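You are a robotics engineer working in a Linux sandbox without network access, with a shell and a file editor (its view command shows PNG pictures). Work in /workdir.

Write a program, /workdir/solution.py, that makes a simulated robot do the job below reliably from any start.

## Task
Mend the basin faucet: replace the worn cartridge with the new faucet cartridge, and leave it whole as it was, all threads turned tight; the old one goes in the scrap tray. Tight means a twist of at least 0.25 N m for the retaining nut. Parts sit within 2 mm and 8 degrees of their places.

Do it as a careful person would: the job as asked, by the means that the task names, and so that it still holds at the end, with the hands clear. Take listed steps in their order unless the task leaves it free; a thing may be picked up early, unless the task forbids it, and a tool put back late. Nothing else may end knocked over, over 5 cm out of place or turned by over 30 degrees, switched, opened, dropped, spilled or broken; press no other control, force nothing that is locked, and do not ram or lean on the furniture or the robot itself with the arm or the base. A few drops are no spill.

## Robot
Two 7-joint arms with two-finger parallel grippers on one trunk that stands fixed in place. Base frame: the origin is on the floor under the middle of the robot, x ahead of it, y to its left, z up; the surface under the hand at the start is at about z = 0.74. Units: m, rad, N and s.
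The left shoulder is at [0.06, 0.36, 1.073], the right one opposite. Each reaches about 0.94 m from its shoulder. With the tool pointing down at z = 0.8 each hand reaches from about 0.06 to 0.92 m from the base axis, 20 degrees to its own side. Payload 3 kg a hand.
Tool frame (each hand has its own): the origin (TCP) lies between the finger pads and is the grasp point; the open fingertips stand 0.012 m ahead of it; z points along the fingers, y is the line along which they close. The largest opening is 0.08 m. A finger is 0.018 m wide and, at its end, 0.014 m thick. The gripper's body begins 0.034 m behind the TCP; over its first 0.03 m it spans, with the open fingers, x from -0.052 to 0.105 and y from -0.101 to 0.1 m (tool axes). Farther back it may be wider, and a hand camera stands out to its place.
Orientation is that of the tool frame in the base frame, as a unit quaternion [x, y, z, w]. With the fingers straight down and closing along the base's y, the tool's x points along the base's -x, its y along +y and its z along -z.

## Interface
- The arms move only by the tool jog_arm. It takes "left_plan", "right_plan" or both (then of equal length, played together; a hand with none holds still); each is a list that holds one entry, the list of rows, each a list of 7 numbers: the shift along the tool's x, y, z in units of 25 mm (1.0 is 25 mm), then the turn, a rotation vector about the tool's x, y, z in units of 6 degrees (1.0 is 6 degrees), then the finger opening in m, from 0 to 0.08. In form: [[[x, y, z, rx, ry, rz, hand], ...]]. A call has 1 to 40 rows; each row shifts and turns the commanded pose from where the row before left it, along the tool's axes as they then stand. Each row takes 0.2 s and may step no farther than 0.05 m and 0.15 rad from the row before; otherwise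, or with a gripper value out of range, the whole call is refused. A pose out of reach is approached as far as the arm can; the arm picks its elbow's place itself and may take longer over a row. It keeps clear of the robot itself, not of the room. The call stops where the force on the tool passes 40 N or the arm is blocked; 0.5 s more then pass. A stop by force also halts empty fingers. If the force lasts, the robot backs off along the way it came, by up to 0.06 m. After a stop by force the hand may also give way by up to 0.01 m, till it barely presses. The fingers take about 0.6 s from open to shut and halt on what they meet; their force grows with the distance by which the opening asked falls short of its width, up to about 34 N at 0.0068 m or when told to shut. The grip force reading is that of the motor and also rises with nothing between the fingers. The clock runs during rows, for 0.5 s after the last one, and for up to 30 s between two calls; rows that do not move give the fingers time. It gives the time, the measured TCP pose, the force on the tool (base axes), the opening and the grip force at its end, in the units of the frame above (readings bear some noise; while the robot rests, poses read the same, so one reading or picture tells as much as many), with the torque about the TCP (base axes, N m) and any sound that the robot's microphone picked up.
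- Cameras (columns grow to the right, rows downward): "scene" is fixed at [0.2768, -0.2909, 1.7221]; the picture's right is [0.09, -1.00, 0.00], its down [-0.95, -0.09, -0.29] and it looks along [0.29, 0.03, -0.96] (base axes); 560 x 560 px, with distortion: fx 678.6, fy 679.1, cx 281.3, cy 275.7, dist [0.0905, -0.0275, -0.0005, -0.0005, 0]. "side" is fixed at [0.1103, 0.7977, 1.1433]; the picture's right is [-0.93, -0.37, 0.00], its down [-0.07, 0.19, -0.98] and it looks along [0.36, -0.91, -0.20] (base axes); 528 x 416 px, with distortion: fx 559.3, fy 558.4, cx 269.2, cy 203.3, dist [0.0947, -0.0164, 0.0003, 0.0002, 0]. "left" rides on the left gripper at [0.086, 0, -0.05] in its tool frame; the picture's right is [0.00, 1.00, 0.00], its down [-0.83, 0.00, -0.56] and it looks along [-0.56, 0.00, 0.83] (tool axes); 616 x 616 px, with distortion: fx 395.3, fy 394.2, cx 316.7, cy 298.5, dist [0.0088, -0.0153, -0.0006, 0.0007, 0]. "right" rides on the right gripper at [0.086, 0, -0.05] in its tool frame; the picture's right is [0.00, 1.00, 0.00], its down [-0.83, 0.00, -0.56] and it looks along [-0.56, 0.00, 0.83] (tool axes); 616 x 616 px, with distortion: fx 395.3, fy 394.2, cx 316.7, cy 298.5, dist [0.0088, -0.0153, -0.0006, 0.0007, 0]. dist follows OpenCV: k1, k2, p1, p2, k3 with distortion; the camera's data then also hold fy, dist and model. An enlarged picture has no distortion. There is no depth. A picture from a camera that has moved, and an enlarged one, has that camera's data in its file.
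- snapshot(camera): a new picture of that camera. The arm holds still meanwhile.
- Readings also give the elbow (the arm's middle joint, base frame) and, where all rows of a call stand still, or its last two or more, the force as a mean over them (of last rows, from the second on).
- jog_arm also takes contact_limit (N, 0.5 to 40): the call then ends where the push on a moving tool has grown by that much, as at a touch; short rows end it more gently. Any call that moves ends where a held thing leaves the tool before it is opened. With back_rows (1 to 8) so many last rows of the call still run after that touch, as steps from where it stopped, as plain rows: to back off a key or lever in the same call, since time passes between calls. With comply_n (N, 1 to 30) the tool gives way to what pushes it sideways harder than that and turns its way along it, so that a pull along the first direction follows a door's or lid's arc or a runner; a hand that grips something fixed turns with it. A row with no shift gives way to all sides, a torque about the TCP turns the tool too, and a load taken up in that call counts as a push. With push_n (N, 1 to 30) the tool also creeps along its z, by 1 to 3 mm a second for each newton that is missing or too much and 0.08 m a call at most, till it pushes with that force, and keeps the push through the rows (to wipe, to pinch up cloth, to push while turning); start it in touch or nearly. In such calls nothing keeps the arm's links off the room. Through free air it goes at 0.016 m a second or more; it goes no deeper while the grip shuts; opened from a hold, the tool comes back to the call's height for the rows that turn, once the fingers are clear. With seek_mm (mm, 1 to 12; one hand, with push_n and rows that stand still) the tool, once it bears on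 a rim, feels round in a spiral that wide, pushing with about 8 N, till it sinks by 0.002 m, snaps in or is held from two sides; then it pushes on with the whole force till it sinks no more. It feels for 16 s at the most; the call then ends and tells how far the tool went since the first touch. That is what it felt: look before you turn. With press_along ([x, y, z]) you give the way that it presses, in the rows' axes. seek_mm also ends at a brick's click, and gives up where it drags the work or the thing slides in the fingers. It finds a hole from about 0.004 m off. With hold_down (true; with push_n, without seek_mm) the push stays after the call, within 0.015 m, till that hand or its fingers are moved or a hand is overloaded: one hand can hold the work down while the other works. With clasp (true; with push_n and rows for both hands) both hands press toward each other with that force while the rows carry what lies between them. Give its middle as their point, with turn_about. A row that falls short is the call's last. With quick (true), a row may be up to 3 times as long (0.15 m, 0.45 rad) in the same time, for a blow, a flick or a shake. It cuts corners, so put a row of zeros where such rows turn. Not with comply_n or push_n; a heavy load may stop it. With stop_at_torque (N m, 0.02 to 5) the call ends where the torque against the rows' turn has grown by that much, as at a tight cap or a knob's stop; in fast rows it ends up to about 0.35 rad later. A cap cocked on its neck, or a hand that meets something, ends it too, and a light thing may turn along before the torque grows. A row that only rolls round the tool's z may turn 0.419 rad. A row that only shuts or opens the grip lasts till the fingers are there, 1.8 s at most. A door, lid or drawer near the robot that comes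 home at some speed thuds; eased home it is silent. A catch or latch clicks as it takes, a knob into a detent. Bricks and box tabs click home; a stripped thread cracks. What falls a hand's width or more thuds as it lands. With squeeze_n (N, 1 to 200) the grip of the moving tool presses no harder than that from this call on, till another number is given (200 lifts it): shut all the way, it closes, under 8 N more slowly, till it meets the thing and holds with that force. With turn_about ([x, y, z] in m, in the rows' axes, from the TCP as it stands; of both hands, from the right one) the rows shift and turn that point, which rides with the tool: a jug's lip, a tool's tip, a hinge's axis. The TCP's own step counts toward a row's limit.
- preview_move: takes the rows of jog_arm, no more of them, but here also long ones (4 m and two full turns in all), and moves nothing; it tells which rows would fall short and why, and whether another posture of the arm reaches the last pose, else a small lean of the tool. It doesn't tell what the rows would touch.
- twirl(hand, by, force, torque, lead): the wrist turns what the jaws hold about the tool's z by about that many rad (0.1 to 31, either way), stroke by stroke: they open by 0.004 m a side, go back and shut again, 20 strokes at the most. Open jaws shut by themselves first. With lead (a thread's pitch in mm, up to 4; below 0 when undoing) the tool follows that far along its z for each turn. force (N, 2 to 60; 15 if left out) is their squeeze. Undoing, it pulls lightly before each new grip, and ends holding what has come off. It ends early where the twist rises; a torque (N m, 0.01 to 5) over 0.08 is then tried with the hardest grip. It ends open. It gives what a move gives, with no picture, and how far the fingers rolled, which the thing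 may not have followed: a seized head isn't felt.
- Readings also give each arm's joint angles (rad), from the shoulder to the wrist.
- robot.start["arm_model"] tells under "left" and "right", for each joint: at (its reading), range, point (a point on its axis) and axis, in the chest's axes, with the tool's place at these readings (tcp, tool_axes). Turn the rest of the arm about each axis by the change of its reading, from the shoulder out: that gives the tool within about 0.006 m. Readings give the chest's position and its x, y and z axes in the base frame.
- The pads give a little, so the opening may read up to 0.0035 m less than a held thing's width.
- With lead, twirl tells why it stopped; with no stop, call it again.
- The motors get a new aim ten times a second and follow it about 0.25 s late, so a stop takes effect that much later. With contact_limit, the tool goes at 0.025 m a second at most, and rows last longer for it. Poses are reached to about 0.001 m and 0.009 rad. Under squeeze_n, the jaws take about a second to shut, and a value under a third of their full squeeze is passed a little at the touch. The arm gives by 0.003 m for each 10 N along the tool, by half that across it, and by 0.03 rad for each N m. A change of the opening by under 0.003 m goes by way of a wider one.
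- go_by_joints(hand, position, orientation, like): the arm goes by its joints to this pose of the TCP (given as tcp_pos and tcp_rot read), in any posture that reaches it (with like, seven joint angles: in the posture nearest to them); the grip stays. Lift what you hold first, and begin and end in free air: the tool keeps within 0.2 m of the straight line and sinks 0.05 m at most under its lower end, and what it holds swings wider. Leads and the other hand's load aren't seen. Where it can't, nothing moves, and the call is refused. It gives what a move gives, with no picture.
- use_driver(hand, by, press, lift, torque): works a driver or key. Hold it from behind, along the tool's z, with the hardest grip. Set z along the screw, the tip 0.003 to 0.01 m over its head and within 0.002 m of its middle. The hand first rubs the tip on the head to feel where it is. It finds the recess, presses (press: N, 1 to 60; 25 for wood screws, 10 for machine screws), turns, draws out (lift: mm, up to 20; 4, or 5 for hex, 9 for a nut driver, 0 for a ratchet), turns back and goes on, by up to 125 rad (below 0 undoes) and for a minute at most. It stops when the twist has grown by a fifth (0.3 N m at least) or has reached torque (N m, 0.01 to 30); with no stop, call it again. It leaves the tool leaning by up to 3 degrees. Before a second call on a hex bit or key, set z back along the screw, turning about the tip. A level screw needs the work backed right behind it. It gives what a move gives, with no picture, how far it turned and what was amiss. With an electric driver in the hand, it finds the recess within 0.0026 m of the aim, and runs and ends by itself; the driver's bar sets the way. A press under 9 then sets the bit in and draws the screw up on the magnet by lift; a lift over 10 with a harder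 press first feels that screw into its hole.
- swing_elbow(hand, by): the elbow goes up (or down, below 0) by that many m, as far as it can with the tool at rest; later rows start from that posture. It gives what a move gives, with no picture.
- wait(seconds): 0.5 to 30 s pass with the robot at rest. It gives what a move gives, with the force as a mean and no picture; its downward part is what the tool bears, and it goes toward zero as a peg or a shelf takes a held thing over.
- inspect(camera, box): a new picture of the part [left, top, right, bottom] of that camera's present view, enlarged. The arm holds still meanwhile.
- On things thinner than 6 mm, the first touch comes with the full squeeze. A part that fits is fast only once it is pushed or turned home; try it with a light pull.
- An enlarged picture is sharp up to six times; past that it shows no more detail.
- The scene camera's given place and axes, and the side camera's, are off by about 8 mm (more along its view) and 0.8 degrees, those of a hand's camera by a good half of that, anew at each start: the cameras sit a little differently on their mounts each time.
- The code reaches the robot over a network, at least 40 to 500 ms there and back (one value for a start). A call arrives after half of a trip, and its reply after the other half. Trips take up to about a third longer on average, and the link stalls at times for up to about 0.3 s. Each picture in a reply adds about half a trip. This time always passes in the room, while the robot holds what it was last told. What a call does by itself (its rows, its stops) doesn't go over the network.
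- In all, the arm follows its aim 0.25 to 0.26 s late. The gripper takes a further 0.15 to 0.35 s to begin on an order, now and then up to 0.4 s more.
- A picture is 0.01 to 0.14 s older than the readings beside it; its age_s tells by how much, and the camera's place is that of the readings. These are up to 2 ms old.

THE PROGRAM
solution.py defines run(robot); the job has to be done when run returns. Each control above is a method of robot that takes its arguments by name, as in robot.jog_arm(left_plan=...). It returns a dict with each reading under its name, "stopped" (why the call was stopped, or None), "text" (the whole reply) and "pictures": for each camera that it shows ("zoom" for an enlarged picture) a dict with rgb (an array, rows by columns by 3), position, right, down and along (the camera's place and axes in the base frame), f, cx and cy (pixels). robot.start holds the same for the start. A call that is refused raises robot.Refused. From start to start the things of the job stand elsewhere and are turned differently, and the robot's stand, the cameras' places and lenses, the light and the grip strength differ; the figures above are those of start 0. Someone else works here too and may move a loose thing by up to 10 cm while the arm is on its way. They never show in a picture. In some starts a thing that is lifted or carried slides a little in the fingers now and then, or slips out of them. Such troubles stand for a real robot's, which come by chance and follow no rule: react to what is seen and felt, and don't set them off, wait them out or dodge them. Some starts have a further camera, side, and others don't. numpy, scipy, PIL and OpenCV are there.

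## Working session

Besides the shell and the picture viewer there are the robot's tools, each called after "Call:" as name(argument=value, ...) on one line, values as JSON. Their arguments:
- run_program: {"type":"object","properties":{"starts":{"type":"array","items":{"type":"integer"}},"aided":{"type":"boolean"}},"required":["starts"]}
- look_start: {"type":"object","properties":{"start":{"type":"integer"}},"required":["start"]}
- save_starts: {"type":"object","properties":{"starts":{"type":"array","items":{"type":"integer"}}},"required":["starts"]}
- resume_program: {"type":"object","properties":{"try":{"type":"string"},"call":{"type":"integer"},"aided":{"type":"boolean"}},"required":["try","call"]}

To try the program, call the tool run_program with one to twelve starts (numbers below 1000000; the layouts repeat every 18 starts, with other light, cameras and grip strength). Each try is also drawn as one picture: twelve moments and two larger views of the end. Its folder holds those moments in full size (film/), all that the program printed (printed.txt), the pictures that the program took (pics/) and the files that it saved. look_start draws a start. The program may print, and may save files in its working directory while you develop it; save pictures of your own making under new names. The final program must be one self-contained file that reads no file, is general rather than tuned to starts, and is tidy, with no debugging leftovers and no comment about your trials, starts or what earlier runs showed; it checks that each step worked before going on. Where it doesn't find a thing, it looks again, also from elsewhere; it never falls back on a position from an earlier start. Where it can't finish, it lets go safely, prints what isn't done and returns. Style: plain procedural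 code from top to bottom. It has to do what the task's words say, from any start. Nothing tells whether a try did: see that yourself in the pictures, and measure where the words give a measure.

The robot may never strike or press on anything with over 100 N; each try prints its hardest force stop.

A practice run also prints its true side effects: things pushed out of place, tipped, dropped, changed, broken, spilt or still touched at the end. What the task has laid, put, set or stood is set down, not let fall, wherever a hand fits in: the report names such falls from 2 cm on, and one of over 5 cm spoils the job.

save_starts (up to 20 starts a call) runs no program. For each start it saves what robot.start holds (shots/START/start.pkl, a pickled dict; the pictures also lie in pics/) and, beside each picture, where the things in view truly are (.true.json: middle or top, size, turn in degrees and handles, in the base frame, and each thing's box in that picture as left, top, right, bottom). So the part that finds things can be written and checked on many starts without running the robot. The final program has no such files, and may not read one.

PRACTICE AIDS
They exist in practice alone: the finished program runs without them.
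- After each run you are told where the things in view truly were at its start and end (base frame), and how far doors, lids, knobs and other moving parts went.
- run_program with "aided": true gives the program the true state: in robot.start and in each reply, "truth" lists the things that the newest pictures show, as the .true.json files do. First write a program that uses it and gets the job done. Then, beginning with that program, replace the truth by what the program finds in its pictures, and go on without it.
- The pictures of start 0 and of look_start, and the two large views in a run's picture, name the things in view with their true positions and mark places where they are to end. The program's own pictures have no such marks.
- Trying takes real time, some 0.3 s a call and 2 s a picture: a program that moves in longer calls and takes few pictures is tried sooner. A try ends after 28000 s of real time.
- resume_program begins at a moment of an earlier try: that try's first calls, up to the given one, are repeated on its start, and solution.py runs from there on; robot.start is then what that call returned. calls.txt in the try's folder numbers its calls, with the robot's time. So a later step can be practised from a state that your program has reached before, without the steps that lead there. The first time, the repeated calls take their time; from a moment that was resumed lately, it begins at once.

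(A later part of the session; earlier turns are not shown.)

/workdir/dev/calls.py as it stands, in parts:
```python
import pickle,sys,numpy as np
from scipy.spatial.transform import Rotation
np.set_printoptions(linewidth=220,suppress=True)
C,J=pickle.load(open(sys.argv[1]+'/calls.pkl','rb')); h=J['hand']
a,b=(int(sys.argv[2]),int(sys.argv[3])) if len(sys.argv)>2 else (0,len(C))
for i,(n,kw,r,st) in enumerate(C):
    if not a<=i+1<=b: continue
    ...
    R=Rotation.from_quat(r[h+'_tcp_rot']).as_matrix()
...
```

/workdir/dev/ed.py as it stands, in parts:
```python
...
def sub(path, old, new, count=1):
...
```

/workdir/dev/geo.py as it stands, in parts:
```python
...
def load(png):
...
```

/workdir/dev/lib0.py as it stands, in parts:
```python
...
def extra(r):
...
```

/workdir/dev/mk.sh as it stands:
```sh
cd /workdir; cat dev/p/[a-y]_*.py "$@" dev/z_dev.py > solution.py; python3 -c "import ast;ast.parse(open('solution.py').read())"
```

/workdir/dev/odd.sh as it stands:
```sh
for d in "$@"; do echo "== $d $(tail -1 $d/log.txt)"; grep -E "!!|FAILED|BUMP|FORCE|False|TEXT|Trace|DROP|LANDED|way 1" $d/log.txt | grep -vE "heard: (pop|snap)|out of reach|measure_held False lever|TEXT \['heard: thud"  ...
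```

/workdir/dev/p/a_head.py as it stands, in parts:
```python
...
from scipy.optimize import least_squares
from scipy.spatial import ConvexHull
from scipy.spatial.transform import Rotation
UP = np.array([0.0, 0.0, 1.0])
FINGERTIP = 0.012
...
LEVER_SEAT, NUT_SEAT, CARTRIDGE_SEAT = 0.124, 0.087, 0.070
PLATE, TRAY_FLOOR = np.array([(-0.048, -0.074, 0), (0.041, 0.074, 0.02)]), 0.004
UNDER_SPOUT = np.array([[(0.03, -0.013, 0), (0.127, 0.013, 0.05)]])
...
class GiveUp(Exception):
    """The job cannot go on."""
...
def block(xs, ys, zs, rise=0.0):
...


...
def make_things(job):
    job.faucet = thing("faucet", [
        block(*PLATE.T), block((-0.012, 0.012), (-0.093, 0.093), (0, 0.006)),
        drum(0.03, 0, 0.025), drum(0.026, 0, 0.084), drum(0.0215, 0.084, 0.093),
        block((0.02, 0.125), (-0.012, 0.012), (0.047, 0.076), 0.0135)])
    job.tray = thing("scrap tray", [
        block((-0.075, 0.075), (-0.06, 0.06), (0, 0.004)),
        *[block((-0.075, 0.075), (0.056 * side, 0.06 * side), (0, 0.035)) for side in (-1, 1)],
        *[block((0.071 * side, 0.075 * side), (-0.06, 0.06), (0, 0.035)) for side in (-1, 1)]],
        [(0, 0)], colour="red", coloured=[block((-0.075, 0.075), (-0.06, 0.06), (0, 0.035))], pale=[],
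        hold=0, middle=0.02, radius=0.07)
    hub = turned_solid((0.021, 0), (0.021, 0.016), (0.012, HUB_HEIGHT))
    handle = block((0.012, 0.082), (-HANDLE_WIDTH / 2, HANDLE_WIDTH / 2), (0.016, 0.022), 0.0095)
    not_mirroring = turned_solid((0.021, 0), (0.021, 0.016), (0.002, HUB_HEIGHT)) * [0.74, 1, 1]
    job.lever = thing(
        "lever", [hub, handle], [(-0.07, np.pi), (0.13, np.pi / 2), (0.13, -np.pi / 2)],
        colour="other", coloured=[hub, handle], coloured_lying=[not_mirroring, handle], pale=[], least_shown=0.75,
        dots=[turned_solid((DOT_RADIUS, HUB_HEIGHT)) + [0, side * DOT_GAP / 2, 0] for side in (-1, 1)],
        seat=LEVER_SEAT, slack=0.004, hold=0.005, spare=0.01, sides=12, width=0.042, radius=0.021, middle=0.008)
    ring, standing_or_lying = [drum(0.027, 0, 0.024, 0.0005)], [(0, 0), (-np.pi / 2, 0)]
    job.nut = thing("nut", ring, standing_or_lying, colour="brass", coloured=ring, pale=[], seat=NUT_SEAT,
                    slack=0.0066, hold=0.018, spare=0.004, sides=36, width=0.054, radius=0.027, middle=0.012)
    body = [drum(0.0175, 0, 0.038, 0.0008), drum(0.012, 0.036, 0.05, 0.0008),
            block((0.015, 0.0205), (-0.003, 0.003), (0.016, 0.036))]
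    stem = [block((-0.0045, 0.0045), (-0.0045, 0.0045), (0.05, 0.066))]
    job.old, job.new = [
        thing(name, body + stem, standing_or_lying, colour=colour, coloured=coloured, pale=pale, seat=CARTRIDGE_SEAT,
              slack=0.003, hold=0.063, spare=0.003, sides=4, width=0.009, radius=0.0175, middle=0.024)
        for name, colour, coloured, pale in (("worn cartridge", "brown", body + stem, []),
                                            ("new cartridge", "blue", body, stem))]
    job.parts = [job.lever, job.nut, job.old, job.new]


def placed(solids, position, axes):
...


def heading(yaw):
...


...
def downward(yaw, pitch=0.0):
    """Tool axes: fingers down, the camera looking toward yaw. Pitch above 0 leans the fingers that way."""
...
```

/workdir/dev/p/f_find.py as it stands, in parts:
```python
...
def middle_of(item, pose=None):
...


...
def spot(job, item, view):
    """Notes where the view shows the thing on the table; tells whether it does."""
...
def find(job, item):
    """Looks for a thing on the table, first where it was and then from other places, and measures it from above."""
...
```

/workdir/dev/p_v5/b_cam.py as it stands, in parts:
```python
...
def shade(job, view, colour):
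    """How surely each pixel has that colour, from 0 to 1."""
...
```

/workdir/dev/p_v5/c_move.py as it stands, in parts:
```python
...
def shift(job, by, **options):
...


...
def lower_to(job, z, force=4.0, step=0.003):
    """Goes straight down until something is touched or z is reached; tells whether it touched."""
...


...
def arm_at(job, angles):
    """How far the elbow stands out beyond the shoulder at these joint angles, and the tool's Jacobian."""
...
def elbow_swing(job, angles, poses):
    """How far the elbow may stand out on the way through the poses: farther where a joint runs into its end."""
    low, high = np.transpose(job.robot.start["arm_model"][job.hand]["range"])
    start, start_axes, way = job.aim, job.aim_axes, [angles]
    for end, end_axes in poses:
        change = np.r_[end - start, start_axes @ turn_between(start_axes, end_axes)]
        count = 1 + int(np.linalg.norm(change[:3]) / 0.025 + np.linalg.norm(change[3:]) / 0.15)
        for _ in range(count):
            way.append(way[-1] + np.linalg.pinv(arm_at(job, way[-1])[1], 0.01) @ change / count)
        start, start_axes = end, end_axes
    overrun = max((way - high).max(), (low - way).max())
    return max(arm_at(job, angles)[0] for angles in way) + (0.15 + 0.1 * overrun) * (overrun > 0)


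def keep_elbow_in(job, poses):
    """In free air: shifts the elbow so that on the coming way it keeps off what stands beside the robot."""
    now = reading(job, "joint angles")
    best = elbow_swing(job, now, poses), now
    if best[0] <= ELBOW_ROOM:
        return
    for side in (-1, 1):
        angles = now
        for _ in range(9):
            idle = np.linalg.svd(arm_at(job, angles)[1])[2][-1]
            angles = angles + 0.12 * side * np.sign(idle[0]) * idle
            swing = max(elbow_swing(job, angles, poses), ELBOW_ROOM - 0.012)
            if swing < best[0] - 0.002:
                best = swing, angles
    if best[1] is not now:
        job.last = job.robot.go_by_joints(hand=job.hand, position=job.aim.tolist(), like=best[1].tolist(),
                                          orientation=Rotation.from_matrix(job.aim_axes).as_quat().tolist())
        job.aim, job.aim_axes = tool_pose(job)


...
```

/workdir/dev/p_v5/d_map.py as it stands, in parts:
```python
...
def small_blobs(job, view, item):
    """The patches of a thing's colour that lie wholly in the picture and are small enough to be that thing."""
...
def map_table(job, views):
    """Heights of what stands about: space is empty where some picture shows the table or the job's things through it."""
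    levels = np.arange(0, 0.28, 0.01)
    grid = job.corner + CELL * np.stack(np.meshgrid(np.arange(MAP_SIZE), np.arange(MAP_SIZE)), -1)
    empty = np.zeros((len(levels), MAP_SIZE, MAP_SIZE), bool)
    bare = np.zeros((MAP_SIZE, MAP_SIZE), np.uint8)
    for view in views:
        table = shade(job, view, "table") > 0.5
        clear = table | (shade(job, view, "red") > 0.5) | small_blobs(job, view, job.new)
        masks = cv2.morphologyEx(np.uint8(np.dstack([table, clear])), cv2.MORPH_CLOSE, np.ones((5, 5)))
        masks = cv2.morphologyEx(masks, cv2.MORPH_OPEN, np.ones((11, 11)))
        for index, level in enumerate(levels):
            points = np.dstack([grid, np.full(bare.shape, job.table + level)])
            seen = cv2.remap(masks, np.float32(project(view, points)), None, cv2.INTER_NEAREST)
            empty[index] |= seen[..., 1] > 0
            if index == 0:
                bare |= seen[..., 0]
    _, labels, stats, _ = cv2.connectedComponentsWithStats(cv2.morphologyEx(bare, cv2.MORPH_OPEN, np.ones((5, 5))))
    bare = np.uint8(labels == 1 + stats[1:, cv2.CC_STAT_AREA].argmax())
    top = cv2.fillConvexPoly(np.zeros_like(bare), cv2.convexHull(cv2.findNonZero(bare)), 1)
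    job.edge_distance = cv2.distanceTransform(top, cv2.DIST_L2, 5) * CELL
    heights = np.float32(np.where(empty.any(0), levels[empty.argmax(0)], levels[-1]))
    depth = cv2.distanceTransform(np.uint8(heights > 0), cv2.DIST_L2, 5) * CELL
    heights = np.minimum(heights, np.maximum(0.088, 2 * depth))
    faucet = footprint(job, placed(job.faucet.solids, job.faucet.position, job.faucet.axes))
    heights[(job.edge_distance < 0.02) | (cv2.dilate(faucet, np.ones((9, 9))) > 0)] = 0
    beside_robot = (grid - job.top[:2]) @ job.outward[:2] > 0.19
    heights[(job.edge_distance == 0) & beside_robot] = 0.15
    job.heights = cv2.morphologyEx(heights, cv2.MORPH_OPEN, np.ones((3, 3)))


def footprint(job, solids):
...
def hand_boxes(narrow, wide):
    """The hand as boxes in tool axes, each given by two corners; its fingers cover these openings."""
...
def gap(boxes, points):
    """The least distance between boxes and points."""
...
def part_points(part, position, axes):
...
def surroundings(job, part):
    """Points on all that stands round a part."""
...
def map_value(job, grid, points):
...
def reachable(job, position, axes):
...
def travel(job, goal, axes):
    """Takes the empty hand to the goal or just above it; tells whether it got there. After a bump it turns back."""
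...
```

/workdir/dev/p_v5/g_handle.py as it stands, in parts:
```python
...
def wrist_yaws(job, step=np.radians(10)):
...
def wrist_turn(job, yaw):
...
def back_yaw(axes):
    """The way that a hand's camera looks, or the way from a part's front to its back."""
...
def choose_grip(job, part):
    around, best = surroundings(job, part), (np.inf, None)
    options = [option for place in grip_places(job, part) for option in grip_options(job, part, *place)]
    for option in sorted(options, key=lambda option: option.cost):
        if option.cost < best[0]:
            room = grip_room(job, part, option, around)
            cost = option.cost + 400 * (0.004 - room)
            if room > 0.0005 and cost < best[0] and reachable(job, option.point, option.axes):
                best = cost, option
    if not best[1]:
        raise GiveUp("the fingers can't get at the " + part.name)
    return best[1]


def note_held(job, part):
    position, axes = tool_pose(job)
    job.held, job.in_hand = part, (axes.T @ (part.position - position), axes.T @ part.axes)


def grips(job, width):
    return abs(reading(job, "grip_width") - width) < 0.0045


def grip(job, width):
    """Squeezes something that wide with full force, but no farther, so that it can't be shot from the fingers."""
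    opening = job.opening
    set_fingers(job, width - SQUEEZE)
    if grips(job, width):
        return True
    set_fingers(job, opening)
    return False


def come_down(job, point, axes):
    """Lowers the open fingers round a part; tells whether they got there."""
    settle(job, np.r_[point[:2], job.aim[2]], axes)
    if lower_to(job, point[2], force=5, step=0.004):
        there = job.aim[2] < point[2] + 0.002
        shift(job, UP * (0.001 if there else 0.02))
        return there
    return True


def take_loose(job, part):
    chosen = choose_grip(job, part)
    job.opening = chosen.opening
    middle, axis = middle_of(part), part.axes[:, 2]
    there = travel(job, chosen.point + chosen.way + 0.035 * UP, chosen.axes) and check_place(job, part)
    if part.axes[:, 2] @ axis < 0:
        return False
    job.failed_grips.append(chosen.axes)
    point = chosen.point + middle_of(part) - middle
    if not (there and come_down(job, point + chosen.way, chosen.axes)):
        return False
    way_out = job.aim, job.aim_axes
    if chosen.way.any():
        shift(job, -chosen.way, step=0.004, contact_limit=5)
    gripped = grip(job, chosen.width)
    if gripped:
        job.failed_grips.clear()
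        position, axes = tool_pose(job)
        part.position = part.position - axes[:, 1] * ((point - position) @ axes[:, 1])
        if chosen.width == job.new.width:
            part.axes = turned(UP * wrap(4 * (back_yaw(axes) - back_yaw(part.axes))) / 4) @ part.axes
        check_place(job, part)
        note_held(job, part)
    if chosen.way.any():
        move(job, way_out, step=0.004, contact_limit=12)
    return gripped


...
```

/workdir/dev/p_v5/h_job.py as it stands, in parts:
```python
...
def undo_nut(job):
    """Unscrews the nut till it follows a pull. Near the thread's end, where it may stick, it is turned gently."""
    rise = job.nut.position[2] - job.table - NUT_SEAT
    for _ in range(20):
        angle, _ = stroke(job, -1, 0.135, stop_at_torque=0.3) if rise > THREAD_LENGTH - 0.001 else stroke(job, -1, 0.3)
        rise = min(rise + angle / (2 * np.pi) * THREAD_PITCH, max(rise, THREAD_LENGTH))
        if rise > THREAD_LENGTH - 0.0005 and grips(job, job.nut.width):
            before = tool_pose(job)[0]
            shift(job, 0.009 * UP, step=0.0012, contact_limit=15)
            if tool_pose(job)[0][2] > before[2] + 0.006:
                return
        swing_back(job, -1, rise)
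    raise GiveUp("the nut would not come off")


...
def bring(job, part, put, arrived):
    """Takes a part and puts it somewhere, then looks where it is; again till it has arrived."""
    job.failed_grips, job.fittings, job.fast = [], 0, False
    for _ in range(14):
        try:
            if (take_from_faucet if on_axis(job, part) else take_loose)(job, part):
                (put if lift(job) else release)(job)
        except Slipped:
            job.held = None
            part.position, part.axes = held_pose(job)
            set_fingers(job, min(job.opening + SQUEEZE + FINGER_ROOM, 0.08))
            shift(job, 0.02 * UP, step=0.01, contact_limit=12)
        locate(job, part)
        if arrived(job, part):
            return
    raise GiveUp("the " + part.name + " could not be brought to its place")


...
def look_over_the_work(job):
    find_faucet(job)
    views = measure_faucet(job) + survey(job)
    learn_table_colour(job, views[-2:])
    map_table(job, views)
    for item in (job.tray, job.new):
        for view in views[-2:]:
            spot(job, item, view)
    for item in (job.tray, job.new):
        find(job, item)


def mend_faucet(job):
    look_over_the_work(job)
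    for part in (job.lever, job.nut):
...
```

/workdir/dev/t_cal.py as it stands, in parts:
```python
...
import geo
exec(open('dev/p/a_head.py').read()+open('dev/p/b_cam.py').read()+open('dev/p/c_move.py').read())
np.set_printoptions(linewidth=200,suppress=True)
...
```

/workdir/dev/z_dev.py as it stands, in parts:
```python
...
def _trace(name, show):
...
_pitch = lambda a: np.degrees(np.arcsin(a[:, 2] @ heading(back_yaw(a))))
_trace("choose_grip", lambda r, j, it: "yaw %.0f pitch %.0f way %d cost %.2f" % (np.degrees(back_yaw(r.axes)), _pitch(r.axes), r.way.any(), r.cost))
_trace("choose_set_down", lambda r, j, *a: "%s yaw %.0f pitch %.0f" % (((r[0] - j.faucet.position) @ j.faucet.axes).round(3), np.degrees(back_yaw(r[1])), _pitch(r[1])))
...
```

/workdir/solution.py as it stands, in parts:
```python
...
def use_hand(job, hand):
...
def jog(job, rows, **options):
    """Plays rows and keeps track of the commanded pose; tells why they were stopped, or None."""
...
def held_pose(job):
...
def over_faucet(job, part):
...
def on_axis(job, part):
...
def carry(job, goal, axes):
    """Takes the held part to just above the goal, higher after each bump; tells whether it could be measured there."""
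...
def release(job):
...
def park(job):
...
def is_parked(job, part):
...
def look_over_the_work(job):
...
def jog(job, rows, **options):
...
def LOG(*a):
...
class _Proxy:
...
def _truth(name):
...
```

```bash
cd /workdir && cat > /tmp/gz.py <<'E'
import pickle,glob,numpy as np
for run in sorted(glob.glob('runs/03[69]_*')):
    C,J=pickle.load(open(run+'/calls.pkl','rb')); h=J['hand']; o=[]
    for n,kw,r,st in C:
        if n=='jog_arm' and h+'_plan' in kw:
            rows=kw[h+'_plan'][0]
            if len(rows)==1 and abs(rows[0][6]-0.001)<1e-6 and not any(rows[0][:6]):
                z=r[h+'_tcp_pos'][2]-0.74
                o.append('%.1f/%.1f'%((z if z<0.1 else z-0.07)*1000,r[h+'_grip_width']*1000))
    print(run,' '.join(o))
E
python /tmp/gz.py
```

```text
runs/036_start200 63.3/8.2 63.2/8.4
runs/036_start201 62.9/8.4 62.6/8.6
runs/036_start202 63.2/8.3 62.9/8.4
runs/036_start203 64.0/8.4 62.9/8.4
runs/036_start204 63.7/8.4 62.4/8.3
runs/036_start205 64.2/8.7 62.8/8.2
runs/036_start206 63.6/8.8 63.2/8.4
runs/036_start207 64.8/8.5 80.3/22.3 83.2/8.3 64.4/8.6
runs/036_start208 62.6/8.2 62.6/8.6
runs/039_start209 63.2/8.7 46.4/0.0 62.5/8.6 35.0/0.0 63.6/8.4
runs/039_start210 
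runs/039_start211 64.2/8.6 46.7/0.0 80.1/22.4 80.8/22.2 80.1/22.3 85.0/8.3 64.2/8.4
runs/039_start212 62.9/8.1 63.0/8.2 33.0/0.0 62.6/8.5
runs/039_start213 63.7/8.4 104.1/0.0
runs/039_start214 62.8/8.4 63.6/8.2
runs/039_start215 63.1/8.5 103.4/0.1 82.8/21.0 83.3/8.3 62.7/8.3
runs/039_start216 
```

```bash
cd /workdir && python - <<'E'
exec(open('dev/ed.py').read())
sub('a_head.py','slack=0.003, hold=0.063, spare=0.003,','slack=0.003, hold=0.0645, spare=0.002,')
sub('c_move.py','''    overrun = max((way - high).max(), (low - way).max())
    return max(arm_at(job, angles)[0] for angles in way) + (0.15 + 0.1 * overrun) * (overrun > 0)
''','''    overrun = max((way - high).max(), (low - way).max())
    return max(arm_at(job, angles)[0] + 0.06 * max(abs(angles[0]) - 0.8, 0) for angles in way) \\
        + (0.15 + 0.1 * overrun) * (overrun > 0)
''')
sub('c_move.py','"""How far the elbow may stand out on the way through the poses: farther where a joint runs into its end."""','"""How far the arm may stand out on its way through the poses: farther where it is twisted or at a joint\'s end."""')
sub('c_move.py','''        job.last = job.robot.go_by_joints(hand=job.hand, position=job.aim.tolist(), like=best[1].tolist(),
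                                          orientation=Rotation.from_matrix(job.aim_axes).as_quat().tolist())
''','''        with suppress(job.robot.Refused):
            job.last = job.robot.go_by_joints(hand=job.hand, position=job.aim.tolist(), like=best[1].tolist(),
                                              orientation=Rotation.from_matrix(job.aim_axes).as_quat().tolist())
''')
sub('d_map.py','''        clear = table | (shade(job, view, "red") > 0.5) | small_blobs(job, view, job.new)
        masks = cv2.morphologyEx(np.uint8(np.dstack([table, clear])), cv2.MORPH_CLOSE, np.ones((5, 5)))
''','''        clear = table | small_blobs(job, view, job.new)
        masks = np.uint8(np.dstack([table, clear, clear | (shade(job, view, "red") > 0.5)]))
        masks = cv2.morphologyEx(masks, cv2.MORPH_CLOSE, np.ones((5, 5)))
''')
sub('d_map.py','empty[index] |= seen[..., 1] > 0','empty[index] |= seen[..., 1 if level < TRAY_HEIGHT - 0.005 else 2] > 0')
sub('d_map.py','''    faucet = footprint(job, placed(job.faucet.solids, job.faucet.position, job.faucet.axes))
    heights[(job.edge_distance < 0.02) | (cv2.dilate(faucet, np.ones((9, 9))) > 0)] = 0
''','''    heights[job.edge_distance < 0.02] = 0
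''')
sub('d_map.py','''    job.heights = cv2.morphologyEx(heights, cv2.MORPH_OPEN, np.ones((3, 3)))
''','''    job.heights = heights
    take_off_map(job, job.faucet)


def take_off_map(job, item):
    """A thing whose shape and place are known needs no entry in the map."""
    covered = footprint(job, placed(item.solids, item.position, item.axes))
    job.heights[cv2.dilate(covered, np.ones((9, 9))) > 0] = 0
    job.heights = cv2.morphologyEx(job.heights, cv2.MORPH_OPEN, np.ones((3, 3)))
''')
sub('a_head.py','PLATE, TRAY_FLOOR = np.array([(-0.048, -0.074, 0), (0.041, 0.074, 0.02)]), 0.004','PLATE = np.array([(-0.048, -0.074, 0), (0.041, 0.074, 0.02)])\nTRAY_FLOOR, TRAY_HEIGHT = 0.004, 0.035')
sub('a_head.py','''        block((-0.075, 0.075), (-0.06, 0.06), (0, 0.004)),
        *[block((-0.075, 0.075), (0.056 * side, 0.06 * side), (0, 0.035)) for side in (-1, 1)],
        *[block((0.071 * side, 0.075 * side), (-0.06, 0.06), (0, 0.035)) for side in (-1, 1)]],
        [(0, 0)], colour="red", coloured=[block((-0.075, 0.075), (-0.06, 0.06), (0, 0.035))], pale=[],
''','''        block((-0.075, 0.075), (-0.06, 0.06), (0, TRAY_FLOOR)),
        *[block((-0.075, 0.075), (0.056 * side, 0.06 * side), (0, TRAY_HEIGHT)) for side in (-1, 1)],
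        *[block((0.071 * side, 0.075 * side), (-0.06, 0.06), (0, TRAY_HEIGHT)) for side in (-1, 1)]],
        [(0, 0)], colour="red", coloured=[block((-0.075, 0.075), (-0.06, 0.06), (0, TRAY_HEIGHT))], pale=[],
''')
sub('h_job.py','''    for item in (job.tray, job.new):
        for view in views[-2:]:
            spot(job, item, view)
    for item in (job.tray, job.new):
        find(job, item)
''','''    for view in views[-2:]:
        spot(job, job.new, view)
        if spot(job, job.tray, view):
            take_off_map(job, job.tray)
    find(job, job.tray)
    take_off_map(job, job.tray)
    find(job, job.new)
''')
E
cat /tmp/map_t.py; for d in runs/0[123]*; do [ -f $d/log.txt ] && grep -B2 -A3 -E "Slipped|left the tool" $d/log.txt | grep -v TEXT | awk -v d=$d '/DROP/{dr=1} /Slipped/{ if(!dr){p=1}; dr=0} p&&/ find/{print d, $0; p=0}' | sed 's/  */ /g' | cut -c1-150; done
```

```text
exec(open('/workdir/dev/ds.py').read())
ims=[]
for run in sys.argv[1:]:
    S,J=load_run('runs/'+run); S=[s for s in S if s.cam==J['hand'] and s.kind=='snapshot'][:8]; job=job_of(J,S[-1])
    for s in S[-2:]:
        im=show(s.view,np.float32((shade(job,s.view,'table')>0.5)|(shade(job,s.view,'red')>0.5)|small_blobs(job,s.view,job.new)),[]); ims.append(cv2.resize(im,(480,480)))
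    h=cv2.applyColorMap(np.uint8(np.clip(job.heights*1200,0,255)),cv2.COLORMAP_JET); h[job.edge_distance==0]//=2
    ims.append(cv2.resize(h,(480,480),interpolation=cv2.INTER_NEAREST))
sheet(ims,3)
runs/022_start1 205.6 #88 find_on_faucet 4.4 nut at [ 0.2 -0. 91.4] y-0 t0 ERR [-0.4 -0. 0.3] y-18.9 truetilt 0
runs/022_start2 83.8 #40 find_on_faucet None lever at [ -0.5 -0.2 144.5] y0 t0 ERR [766.7 23.9 884.3] y5.3 truetilt 0
runs/022_start5 692.4 #298 find lever at [78.2 98.4 0. ] y105 t0 ERR [-0.3 0.4 -0.3] y-0.3 truetilt 0
runs/022_start8 428.7 #202 find lever at [ 74.9 -134.2 0. ] y-22 t0 ERR [ 0.3 -0.4 -0.6] y0.0 truetilt 0
runs/022_start9 505.2 #212 find lever at [71. 86.3 0. ] y67 t0 ERR [-0.2 0. -0.4] y-0.2 truetilt 0
runs/026_start1 211.0 #95 find_on_faucet True nut at [-0.4 0.1 91. ] y0 t0 ERR [ 0.1 0.4 -0.1] y-22.1 truetilt 0
runs/026_start5 756.5 #336 find nut at [ 91.8 -67. 0. ] y-131 t0 ERR [ 1. -0.1 -0.3] y-26.5 truetilt 180
runs/026_start9 545.9 #235 find lever at [ 59.4 101.8 -0.2] y62 t0 ERR [-0.6 -0.4 -0.7] y0.5 truetilt 0
runs/031_start6 489.0 #225 find new cartridge at [ 81.4 -38.3 0. ] y-48 t0 ERR [ 0.5 0.4 -0.1] y0.2 truetilt 0
runs/035_start0 362.0 #138 find lever at [107.4 149.6 25.7] y84 t176 ERR [ 8. 62.4 29.4] y-179.4 truetilt 175
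runs/035_start14 690.5 #259 find worn cartridge at [ -8.1 -60.3 18. ] y-1 t0 ERR [ 0.6 -0. -2.1] y0.2 truetilt 0
runs/035_start14 796.3 #306 find new cartridge at [75.9 23.2 17.5] y177 t90 ERR [31.5 -0.5 34.4] y-179.8 truetilt 90
runs/036_start207 364.2 #145 find worn cartridge at [ -9.4 -72.6 18. ] y-1 t0 ERR [-0.6 -0.5 -2.1] y-0.0 truetilt 0
runs/039_start209 331.2 #149 find new cartridge at [ 118.7 -108.3 0. ] y-73 t0 ERR [-0.1 -0.3 -0.2] y-0.0 truetilt 0
runs/039_start210 110.9 #47 find lever at [87.5 17.3 25.7] y57 t176 ERR [35.9 52.4 29.3] y-179.2 truetilt 175
runs/039_start212 86.0 #44 find_on_faucet True lever at [ 16.4 0.8 123.3] y0 t42 ERR [ 2.6 -0.2 24.9] y0.2 truetilt 43
runs/039_start212 410.2 #196 find new cartridge at [ 99.3 -133.8 0. ] y-21 t0 ERR [-0.2 -0.3 -0.1] y-0.5 truetilt 0
runs/039_start212 660.5 #319 find_on_faucet False lever at [ 0. 0. 124.] y-0 t0 ERR [666.5 41.3 863.6] y-61.8 truetilt 0
runs/039_start214 735.0 #312 find lever at [ 64.9 -25.7 25.7] y83 t176 ERR [ 7.8 62.2 29.3] y-179.8 truetilt 175
```

```bash
cd /workdir && cat > dev/mkres.py <<'E'
"""usage: mkres.py runs/X call code.py [extra.py] : solution.py that restores the job as it was at that call and runs code's mend_faucet"""
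import sys,pickle,base64,zlib,glob,numpy as np
run,call,code=sys.argv[1],int(sys.argv[2]),sys.argv[3]
C,J=pickle.load(open(run+'/calls.pkl','rb'))
st=[c[3] for c in C[:call+1] if c[3]][-1]
S=pickle.load(open('shots/0/start.pkl','rb'))
keep={k:J[k] for k in ('mount','table','hand','top','yaw','neutral','corner','outward','table_tint','edge_distance','heights')}
blob=base64.b64encode(zlib.compress(pickle.dumps((keep,st['things'],{'arm_model':S['arm_model']})))).decode()
src=''.join(open(f).read() for f in sorted(glob.glob('dev/p/[a-y]_*.py')))+'\n\n'+''.join(open(f).read() for f in sys.argv[4:])+open(code).read()+'''
import base64,zlib,pickle
_mend=mend_faucet
def mend_faucet(job):
    keep,things,start=pickle.loads(zlib.decompress(base64.b64decode("%s")))
    vars(job).update(keep); job.robot.start={**start,**job.robot.start}
    for t in (job.faucet,job.tray,*job.parts): t.position,t.axes=things[t.name]
    job.failed_grips,job.fittings,job.fast=[],0,False
    use_hand(job,job.hand)
    _mend(job)
'''%blob+open('dev/z_dev.py').read()
open('solution.py','w').write(src)
E
tail -8 runs/039_start214/log.txt | cut -c1-170; python dev/calls.py runs/039_start214 303 316 | cut -c1-150; grep -n -A22 "DROP ('nut', 5" runs/039_start211/log.txt | cut -c1-150 | head -8; tail -22 runs/039_start211/log.txt | grep -v TEXT | cut -c1-150
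```

```text
 702.9 #301 LANDED [73. 36. -4.] yaw -97 tilt 175
 704.7 #302 !! glide Slipped()
 704.7 #302 !! lower_into_place Slipped()
 735.0 #312 find lever at [ 64.9 -25.7  25.7] y83 t176 ERR [ 7.8 62.2 29.3] y-179.8 truetilt 175
 735.0 #312 !! choose_grip GiveUp("the fingers can't get at the lever")
 735.0 #312 !! take_loose GiveUp("the fingers can't get at the lever")
 735.0 #312 !! bring GiveUp("the fingers can't get at the lever")
 764.2 #314 END
303 706.1 1 [ 0.6059 -0.3719  0.8922] y33.7 t0 F [-0.7 -0.9 -0.1] T [0.   0.02 0.  ] w 0.0644 E [ 0.22 -0.17  1.29]  
304 708.0 5 [ 0.607  -0.3718  0.9116] y33.7 t0 F [ 0.7 -1.1  0.5] T [-0.01  0.    0.  ] w 0.0644 E [ 0.22 -0.18  1.3 ] {'contact_limit': 12} 
305 710.8 10 [ 0.6692 -0.3788  0.924 ] y-5.8 t20 F [-0.3 -0.1  0.3] T [ 0.    0.   -0.01] w 0.0802 E [ 0.31 -0.21  1.22]  
306 snapshot right
307 722.4 7 [ 0.6315 -0.3036  0.9239] y-26.0 t20 F [-0.2 -0.6  0.3] T [-0.01  0.01 -0.01] w 0.0802 E [ 0.26 -0.17  1.24]  
308 snapshot right
309 735.0 6 [ 0.6321 -0.3237  0.924 ] y-26.0 t20 F [ 0.2 -0.2  0.1] T [0.01 0.   0.01] w 0.0802 E [ 0.27 -0.18  1.24]  
310 snapshot right
311 snapshot right
312 inspect right
313 760.2 1 [ 0.6321 -0.3237  0.924 ] y-26.0 t20 F [ 0.4 -0.5  0.1] T [-0.06 -0.02  0.01] w 0.0802 E [ 0.27 -0.18  1.24]  
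314 764.2 16 [ 0.3893 -0.338   1.1523] y-26.0 t20 F [0.4 0.5 0.4] T [-0.01  0.03  0.01] w 0.0802 E [ 0.05 -0.14  1.31]  
48: 495.7 #184 DROP ('nut', 5) from [ 41.  47. 107.]
49- 495.7 #185 LANDED [54. 42. 13.] yaw 34 tilt 35
50- 497.5 #186 !! glide Slipped()
51- 507.0 #194 find nut at [55.6 41.   0. ] y-109 t0 ERR [ -1.8   1.3 -13.1] y-142.8 truetilt 35
52- 507.0 #194 bring DONE nut
53- 513.4 #198 find scrap tray at [  33.7 -180.2    0. ] y-97 t0 ERR [0.3 1.5 0.4] y180.0 truetilt 0
54- 527.0 #204 choose_set_down [ 0.034 -0.18   0.067] yaw -4 pitch 0
55- 535.0 #206 DROP ('worn cartridge', 4) from [ 12. -61.  54.]
 687.2 #269 find worn cartridge at [  47.  -181.4    4. ] y-5 t0 ERR [ 0.5  0.8 -0.1] y-0.1 truetilt 0
 687.2 #269 bring DONE worn cartridge
 701.5 #273 find new cartridge at [ 185.9 -286.5    0. ] y14 t0 ERR [ 0.8  0.6 -0.1] y-0.3 truetilt 0
 701.5 #274 choose_grip yaw 14 pitch 0 way 0 cost 0.00
 708.8 #276 check_place True new cartridge at [ 186.1 -286.2    0. ] y14 t0 ERR [ 0.6  0.3 -0.1] y-0.3 truetilt 0
 714.3 #280 check_place True new cartridge at [ 186.  -286.2    0. ] y14 t0 ERR [-0.3  0.3 -0.1] y-0.6 truetilt 0
 736.2 #284 measure_held True new cartridge at [ -0.7  -0.9 110. ] y0 t0 ERR [-0.   0.1 -0.1] y-0.7 truetilt 0 inhand [ 0.   0.4 64.6]
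 741.7 #286 lower_to new cartridge at [-1.1 -0.6 92.1] y-0 t0 ERR [  0.4  -0.2 -18. ] y-1.1 truetilt 0
 745.6 #289 lower_to new cartridge at [-0.9 -0.3 91.3] y-0 t1
 749.8 #292 lower_to new cartridge at [ 0.9  0.1 91.3] y-0 t0
 753.9 #296 measure_held True new cartridge at [  0.4  -1.1 111.4] y-0 t0 ERR [-0.1  0.4 -0.7] y-0.1 truetilt 0 inhand [ 0.   0.3 64.5]
 762.1 #298 lower_to new cartridge at [ 0.3  0.4 69.7] y-0 t0 ERR [  0.   -1.1 -42.4] y-0.1 truetilt 0
 762.1 #298 lower_into_place True
 767.6 #303 find_on_faucet True new cartridge at [ 0.1 -0.2 69.4] y0 t0 ERR [ 0.2  0.4 -0.7] y-0.1 truetilt 0
 767.6 #303 bring DONE new cartridge
 771.4 #307 find nut at [55.2 40.9  0. ] y-143 t0 ERR [ -1.4   1.4 -13.1] y-176.6 truetilt 35
 771.4 #307 !! choose_grip GiveUp("the fingers can't get at the nut")
 771.4 #307 !! take_loose GiveUp("the fingers can't get at the nut")
 771.4 #307 !! bring GiveUp("the fingers can't get at the nut")
 810.4 #310 ELBOW [0.1164, -0.4252, 1.3877]
 810.4 #310 glide BUMP : the arm was blocked (forearm on something outside); the commanded pose is now 
 810.4 #310 END
```

```bash
cd /workdir && python - <<'E'
exec(open('dev/ed.py').read())
sub('a_head.py','from scipy.spatial import ConvexHull','from scipy.spatial import ConvexHull, KDTree')
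sub('g_handle.py','''    if not best[1]:
        raise GiveUp("the fingers can't get at the " + part.name)
    return best[1]
''','''    return best[1]


def drag_ways(job, part, around):
    """The free ways along which a part can be drawn over the table, each with a cost that falls with the room gained."""
    own, others, plan = part_points(part, part.position, part.axes), KDTree(around), KDTree(around[:, :2])
    for yaw, length in product(np.arange(16) * np.pi / 8, (0.03, 0.06, 0.09)):
        way = length * heading(yaw)
        end = middle_of(part) + way
        if map_value(job, job.edge_distance, end) > 0.05 \\
                and min(others.query(own + share * way)[0].min() for share in np.linspace(0.25, 1, 7)) > 0.003:
            yield 2 * length - 10 * min(plan.query(end[:2])[0], 0.07), way


def choose_drag(job, part):
    """The hand's pose with the shut fingers on top of a part, and the way to draw it."""
    own, around, boxes = part_points(part, part.position, part.axes), surroundings(job, part), hand_boxes(0, 0)
    around = around[around[:, 2] > own[:, 2].min() + 0.005]
    tops = own[own[:, 2] > own[:, 2].max() - 0.004]
    tops = tops[np.unique(np.round(tops[:, :2] / 0.012), axis=0, return_index=True)[1]]
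    ways, best = sorted(drag_ways(job, part, around), key=lambda way: way[0]), (np.inf,)
    holds = [(0.2 * abs(pitch) + 0.03 * wrist_turn(job, yaw) + 15 * np.linalg.norm((top - middle_of(part))[:2]),
              top - downward(yaw, pitch) @ [-0.009 * np.sign(pitch), 0, FINGERTIP], downward(yaw, pitch))
             for top, yaw, pitch in product(tops, wrist_yaws(job, 0.3), (-1, -0.7, -0.35, 0, 0.5))]
    for cost, point, axes in sorted(holds, key=lambda hold: hold[0]):
        def free(way):
            return all(gap(boxes, (around - point - share * way) @ axes) > 0.003 for share in np.linspace(0, 1, 7))

        if ways and cost + ways[0][0] < best[0] and free(0.06 * UP):
            way_cost, way = next((option for option in ways if free(option[1])), (np.inf, None))
            if cost + way_cost < best[0] and reachable(job, point, axes):
                best = cost + way_cost, point, axes, way
    if len(best) == 1:
        raise GiveUp("the fingers can't get at the " + part.name)
    return best[1:]


def drag(job, part):
    """Sets the shut fingers on a part that they can't get round, and draws it to where there is more room."""
    point, axes, way = choose_drag(job, part)
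    job.opening = 0
    if travel(job, point + 0.035 * UP, axes):
        lower_to(job, point[2] - 0.012, force=3, step=0.002)
        shift(job, way, step=0.004, push_n=5, press_along=(-UP @ axes).tolist())
        shift(job, 0.035 * UP, step=0.005, contact_limit=12)
''')
sub('g_handle.py','''    chosen = choose_grip(job, part)
    job.opening = chosen.opening
''','''    chosen = choose_grip(job, part)
    if not chosen or len(job.failed_grips) >= 3:
        job.failed_grips.clear()
        drag(job, part)
        return False
    job.opening = chosen.opening
''')
sub('h_job.py','for _ in range(14):','for _ in range(20):')
s=open('dev/z_dev.py').read()
s=s.replace('''_trace("choose_grip", lambda r, j, it: "yaw''','''_trace("choose_drag", lambda r, j, it: "at %s yaw %.0f pitch %.0f way %s" % (((r[0] - j.faucet.position) @ j.faucet.axes).round(3), np.degrees(back_yaw(r[1])), _pitch(r[1]), (r[2] @ j.faucet.axes).round(3)))
_trace("choose_grip", lambda r, j, it: "NONE" if not r else "yaw''')
open('dev/z_dev.py','w').write(s)
E
cat > /tmp/c1.py <<'E'
def mend_faucet(job):
    find(job, job.lever)
    bring(job, job.lever, put_on_faucet, is_fitted)
E
sed -i 's/|way 1"/|way 1|choose_drag|NONE"/' dev/odd.sh
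python dev/mkres.py runs/039_start214 309 /tmp/c1.py; head -3 runs/039_start214/calls.txt; sed -n 307,312p runs/039_start214/calls.txt | cut -c1-100
```

```text
1 0.7 s inspect
2 2.9 s go_by_joints
3 5.7 s jog_arm
307 722.4 s jog_arm
308 722.7 s snapshot
309 735.0 s jog_arm
310 735.2 s snapshot
311 743.6 s snapshot
312 744.0 s inspect
```

Call:
resume_program(try="039_start214", call=309, aided=true)

```text
start 214: the program ran to its end; ended at 834 s after 48 calls; force stops 0; side effects: none; picture: runs/040_start214/film.png
truly, at the start (base frame, m): faucet cartridge middle [0.468, -0.193, 0.773], turned 168.0 degrees; retaining nut middle [0.64, -0.32, 0.839], turned -90.0 degrees; faucet lever middle [0.609, -0.32, 0.88], turned -90.0 degrees; worn cartridge middle [0.638, -0.32, 0.843], turned -90.0 degrees; scrap tray top [0.623, -0.132, 0.744], turned -89.0 degrees; number zero tile middle [0.525, 0.017, 0.789], turned -90.0 degrees; number three tile middle [0.525, 0.058, 0.789], turned -90.0 degrees; measuring jug middle [0.22, -0.773, 1.02], turned 180.0 degrees; number nine tile middle [0.525, 0.099, 0.789], turned -90.0 degrees; number one tile middle [0.525, 0.14, 0.789], turned -90.0 degrees; number six tile middle [0.525, 0.181, 0.789], turned -90.0 degrees; tile holder middle [0.525, 0.14, 0.754], turned -90.0 degrees; scrap tray middle [0.623, -0.132, 0.757], turned -89.0 degrees; number zero tile middle [0.525, 0.222, 0.789], turned -90.0 degrees; oak number board middle [0.65, 0.14, 0.757], turned -90.0 degrees
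truly, at the end (base frame, m): faucet cartridge middle [0.639, -0.32, 0.843], turned -94.0 degrees; retaining nut middle [0.456, -0.251, 0.752], turned -144.0 degrees; faucet lever middle [0.609, -0.32, 0.88], turned -90.0 degrees; worn cartridge middle [0.622, -0.132, 0.777], turned -86.0 degrees; scrap tray top [0.623, -0.132, 0.744], turned -89.0 degrees; number one tile middle [0.525, 0.14, 0.789], turned -90.0 degrees; number nine tile middle [0.525, 0.099, 0.789], turned -90.0 degrees; number six tile middle [0.525, 0.181, 0.789], turned -90.0 degrees; number three tile middle [0.525, 0.058, 0.789], turned -90.0 degrees; number zero tile middle [0.525, 0.222, 0.789], turned -90.0 degrees; number zero tile middle [0.525, 0.017, 0.789], turned -90.0 degrees; number eight tile middle [0.525, 0.263, 0.789], turned -90.0 degrees
```

```bash
cd /workdir && ls runs | tail -3 && cut -c1-170 runs/040_start214/log.txt; cat runs/040_start214/printed.txt; grep -E "DONE|DROP|LANDED" runs/039_start214/log.txt | cut -c1-120
```

```text
039_start215
039_start216
040_start214
 769.6 #16 find lever at [64.5 96.8  0. ] y63 t0 ERR [ 0.3  0.2 -0.4] y0.4 truetilt 0
 769.6 #17 choose_grip yaw 63 pitch 0 way 0 cost 0.10
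 774.4 #21 check_place True lever at [64.3 96.7  0. ] y63 t0 ERR [ 0.5  0.3 -0.4] y0.5 truetilt 0
 782.2 #25 check_place True lever at [64.2 96.8  0. ] y63 t0 ERR [ 0.6  0.3 -0.4] y0.5 truetilt 0
 798.0 #30 measure_held True lever at [  0.1  -0.5 152.5] y-0 t0 ERR [-0.   0.7  0.1] y0.3 truetilt 0 inhand [-0.8  0.2 14.4]
 804.2 #32 lower_to lever at [ -0.6  -0.3 133.6] y-0 t0 ERR [  0.7   0.5 -18.8] y0.1 truetilt 0
 809.4 #35 TEXT ['heard: snap']
 809.4 #35 lower_to lever at [  0.1   0.1 123.6] y0 t0
 809.4 #35 lower_into_place True
 816.3 #38 press_lever_home True
 826.7 #46 find_on_faucet True lever at [  0.1  -0.3 124. ] y0 t0 ERR [ 0.   0.5 -0.4] y0.8 truetilt 0
 826.7 #46 bring DONE lever
 833.4 #48 END
 139.8 #54 bring DONE lever
 244.1 #95 DROP ('nut', 5) from [117.  58. 102.]
 244.1 #96 LANDED [119.  56.   0.] yaw 10 tilt 0
 252.2 #103 bring DONE nut
 299.0 #123 bring DONE worn cartridge
 379.9 #156 bring DONE new cartridge
 422.7 #173 DROP ('nut', 2) from [129. -25. 109.]
 422.7 #174 LANDED [157. -67.   0.] yaw -40 tilt 180
 661.3 #277 bring DONE nut
 702.9 #300 DROP ('lever', 1) from [ 35.  52. 139.]
 702.9 #301 LANDED [73. 36. -4.] yaw -97 tilt 175
```

View /workdir/runs/040_start214/film.png

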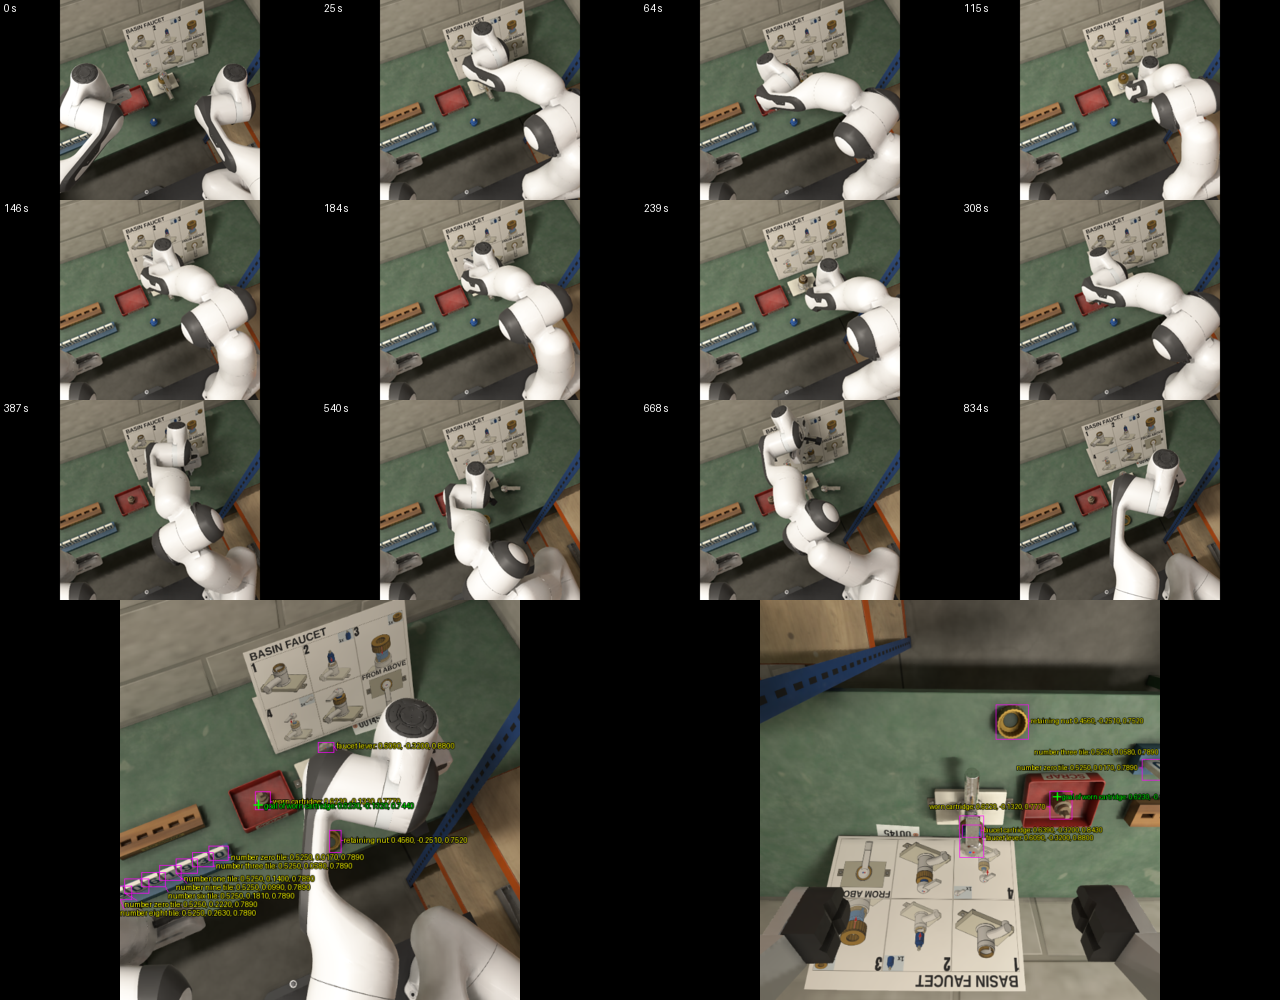

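```bash
cd /workdir && cat > dev/x_torture.py <<'E'


# practice only: drops parts round the faucet again and again
def mend_faucet(job):
    look_over_the_work(job)
    rng = np.random.default_rng(int(job.robot.start["pictures"]["scene"]["rgb"].sum()))
    alive = [job.lever, job.nut, job.new]
    for cycle in range(CYCLES):
        for part in list(alive):
            state = []

            def put(job):
                if state:
                    return park(job)
                where = np.array([rng.uniform(0.02, 0.11), rng.choice([-1, 1]) * rng.uniform(0.01, 0.06), rng.uniform(0.05, 0.12)])
                axes = downward(job.neutral + rng.uniform(-1, 1))
                carry(job, job.faucet.position + job.faucet.axes @ where - axes @ job.in_hand[0], axes)
                state.append(_Proxy.t)
                job.robot.jog_arm(**{job.hand + "_plan": [[[0, 0, 0, 0, 0, 0, min(0.08, job.held.width + 0.03)]] * 3]})
                LOG("DROP", part.name, "from", ((held_pose(job)[0] - job.faucet.position) @ job.faucet.axes * 1000).round())
                for camera in ("scene", job.hand):
                    job.robot.snapshot(camera=camera)
                    t = _truth(job.held.name)
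                    if t:
                        LOG("LANDED", ((t[0] - job.faucet.position) @ job.faucet.axes * 1000).round(), "yaw %.0f tilt %s" % (np.degrees(back_yaw(t[1]) - job.yaw), t[2]))
                        break
                jog(job, [[0, 0, 0, 0, 0, 0, job.opening]])

            def arrived(job, part):
                if not (state and is_parked(job, part)):
                    return False
                chosen = choose_grip(job, part)
                return bool(chosen) and chosen.cost < 0.9 and not chosen.way.any()

            try:
                if not on_axis(job, part):
                    find(job, part)
                bring(job, part, put, arrived)
                LOG("CYCLE OK", part.name, "%.0f s" % (_Proxy.t - state[0]))
            except GiveUp as why:
                LOG("CYCLE LOST", part.name, why)
                alive.remove(part)
                if job.held:
                    lower_to(job, job.table, force=5, step=0.004)
                    release(job)
                if on_axis(job, job.lever) or over_faucet(job, job.lever):
                    return


CYCLES = 2
E
cat > dev/cyc.sh <<'E'
for d in "$@"; do echo "== $d $(tail -1 $d/log.txt)"; grep -E "!! (find|choose|carry|park|bring|lower)|FAILED|BUMP|FORCE|Trace|Error|LANDED|choose_drag|CYCLE" $d/log.txt | grep -v "!! bring" | sed 's/ cartridge//; s/choose_//; s/  */ /g; s/\[ /[/g; s/^ *[0-9.]* //' | cut -c1-110; done
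E
sh dev/mk.sh dev/x_torture.py; python -c "import ast;ast.parse(open('solution.py').read())"
```

```text
(no output)
```

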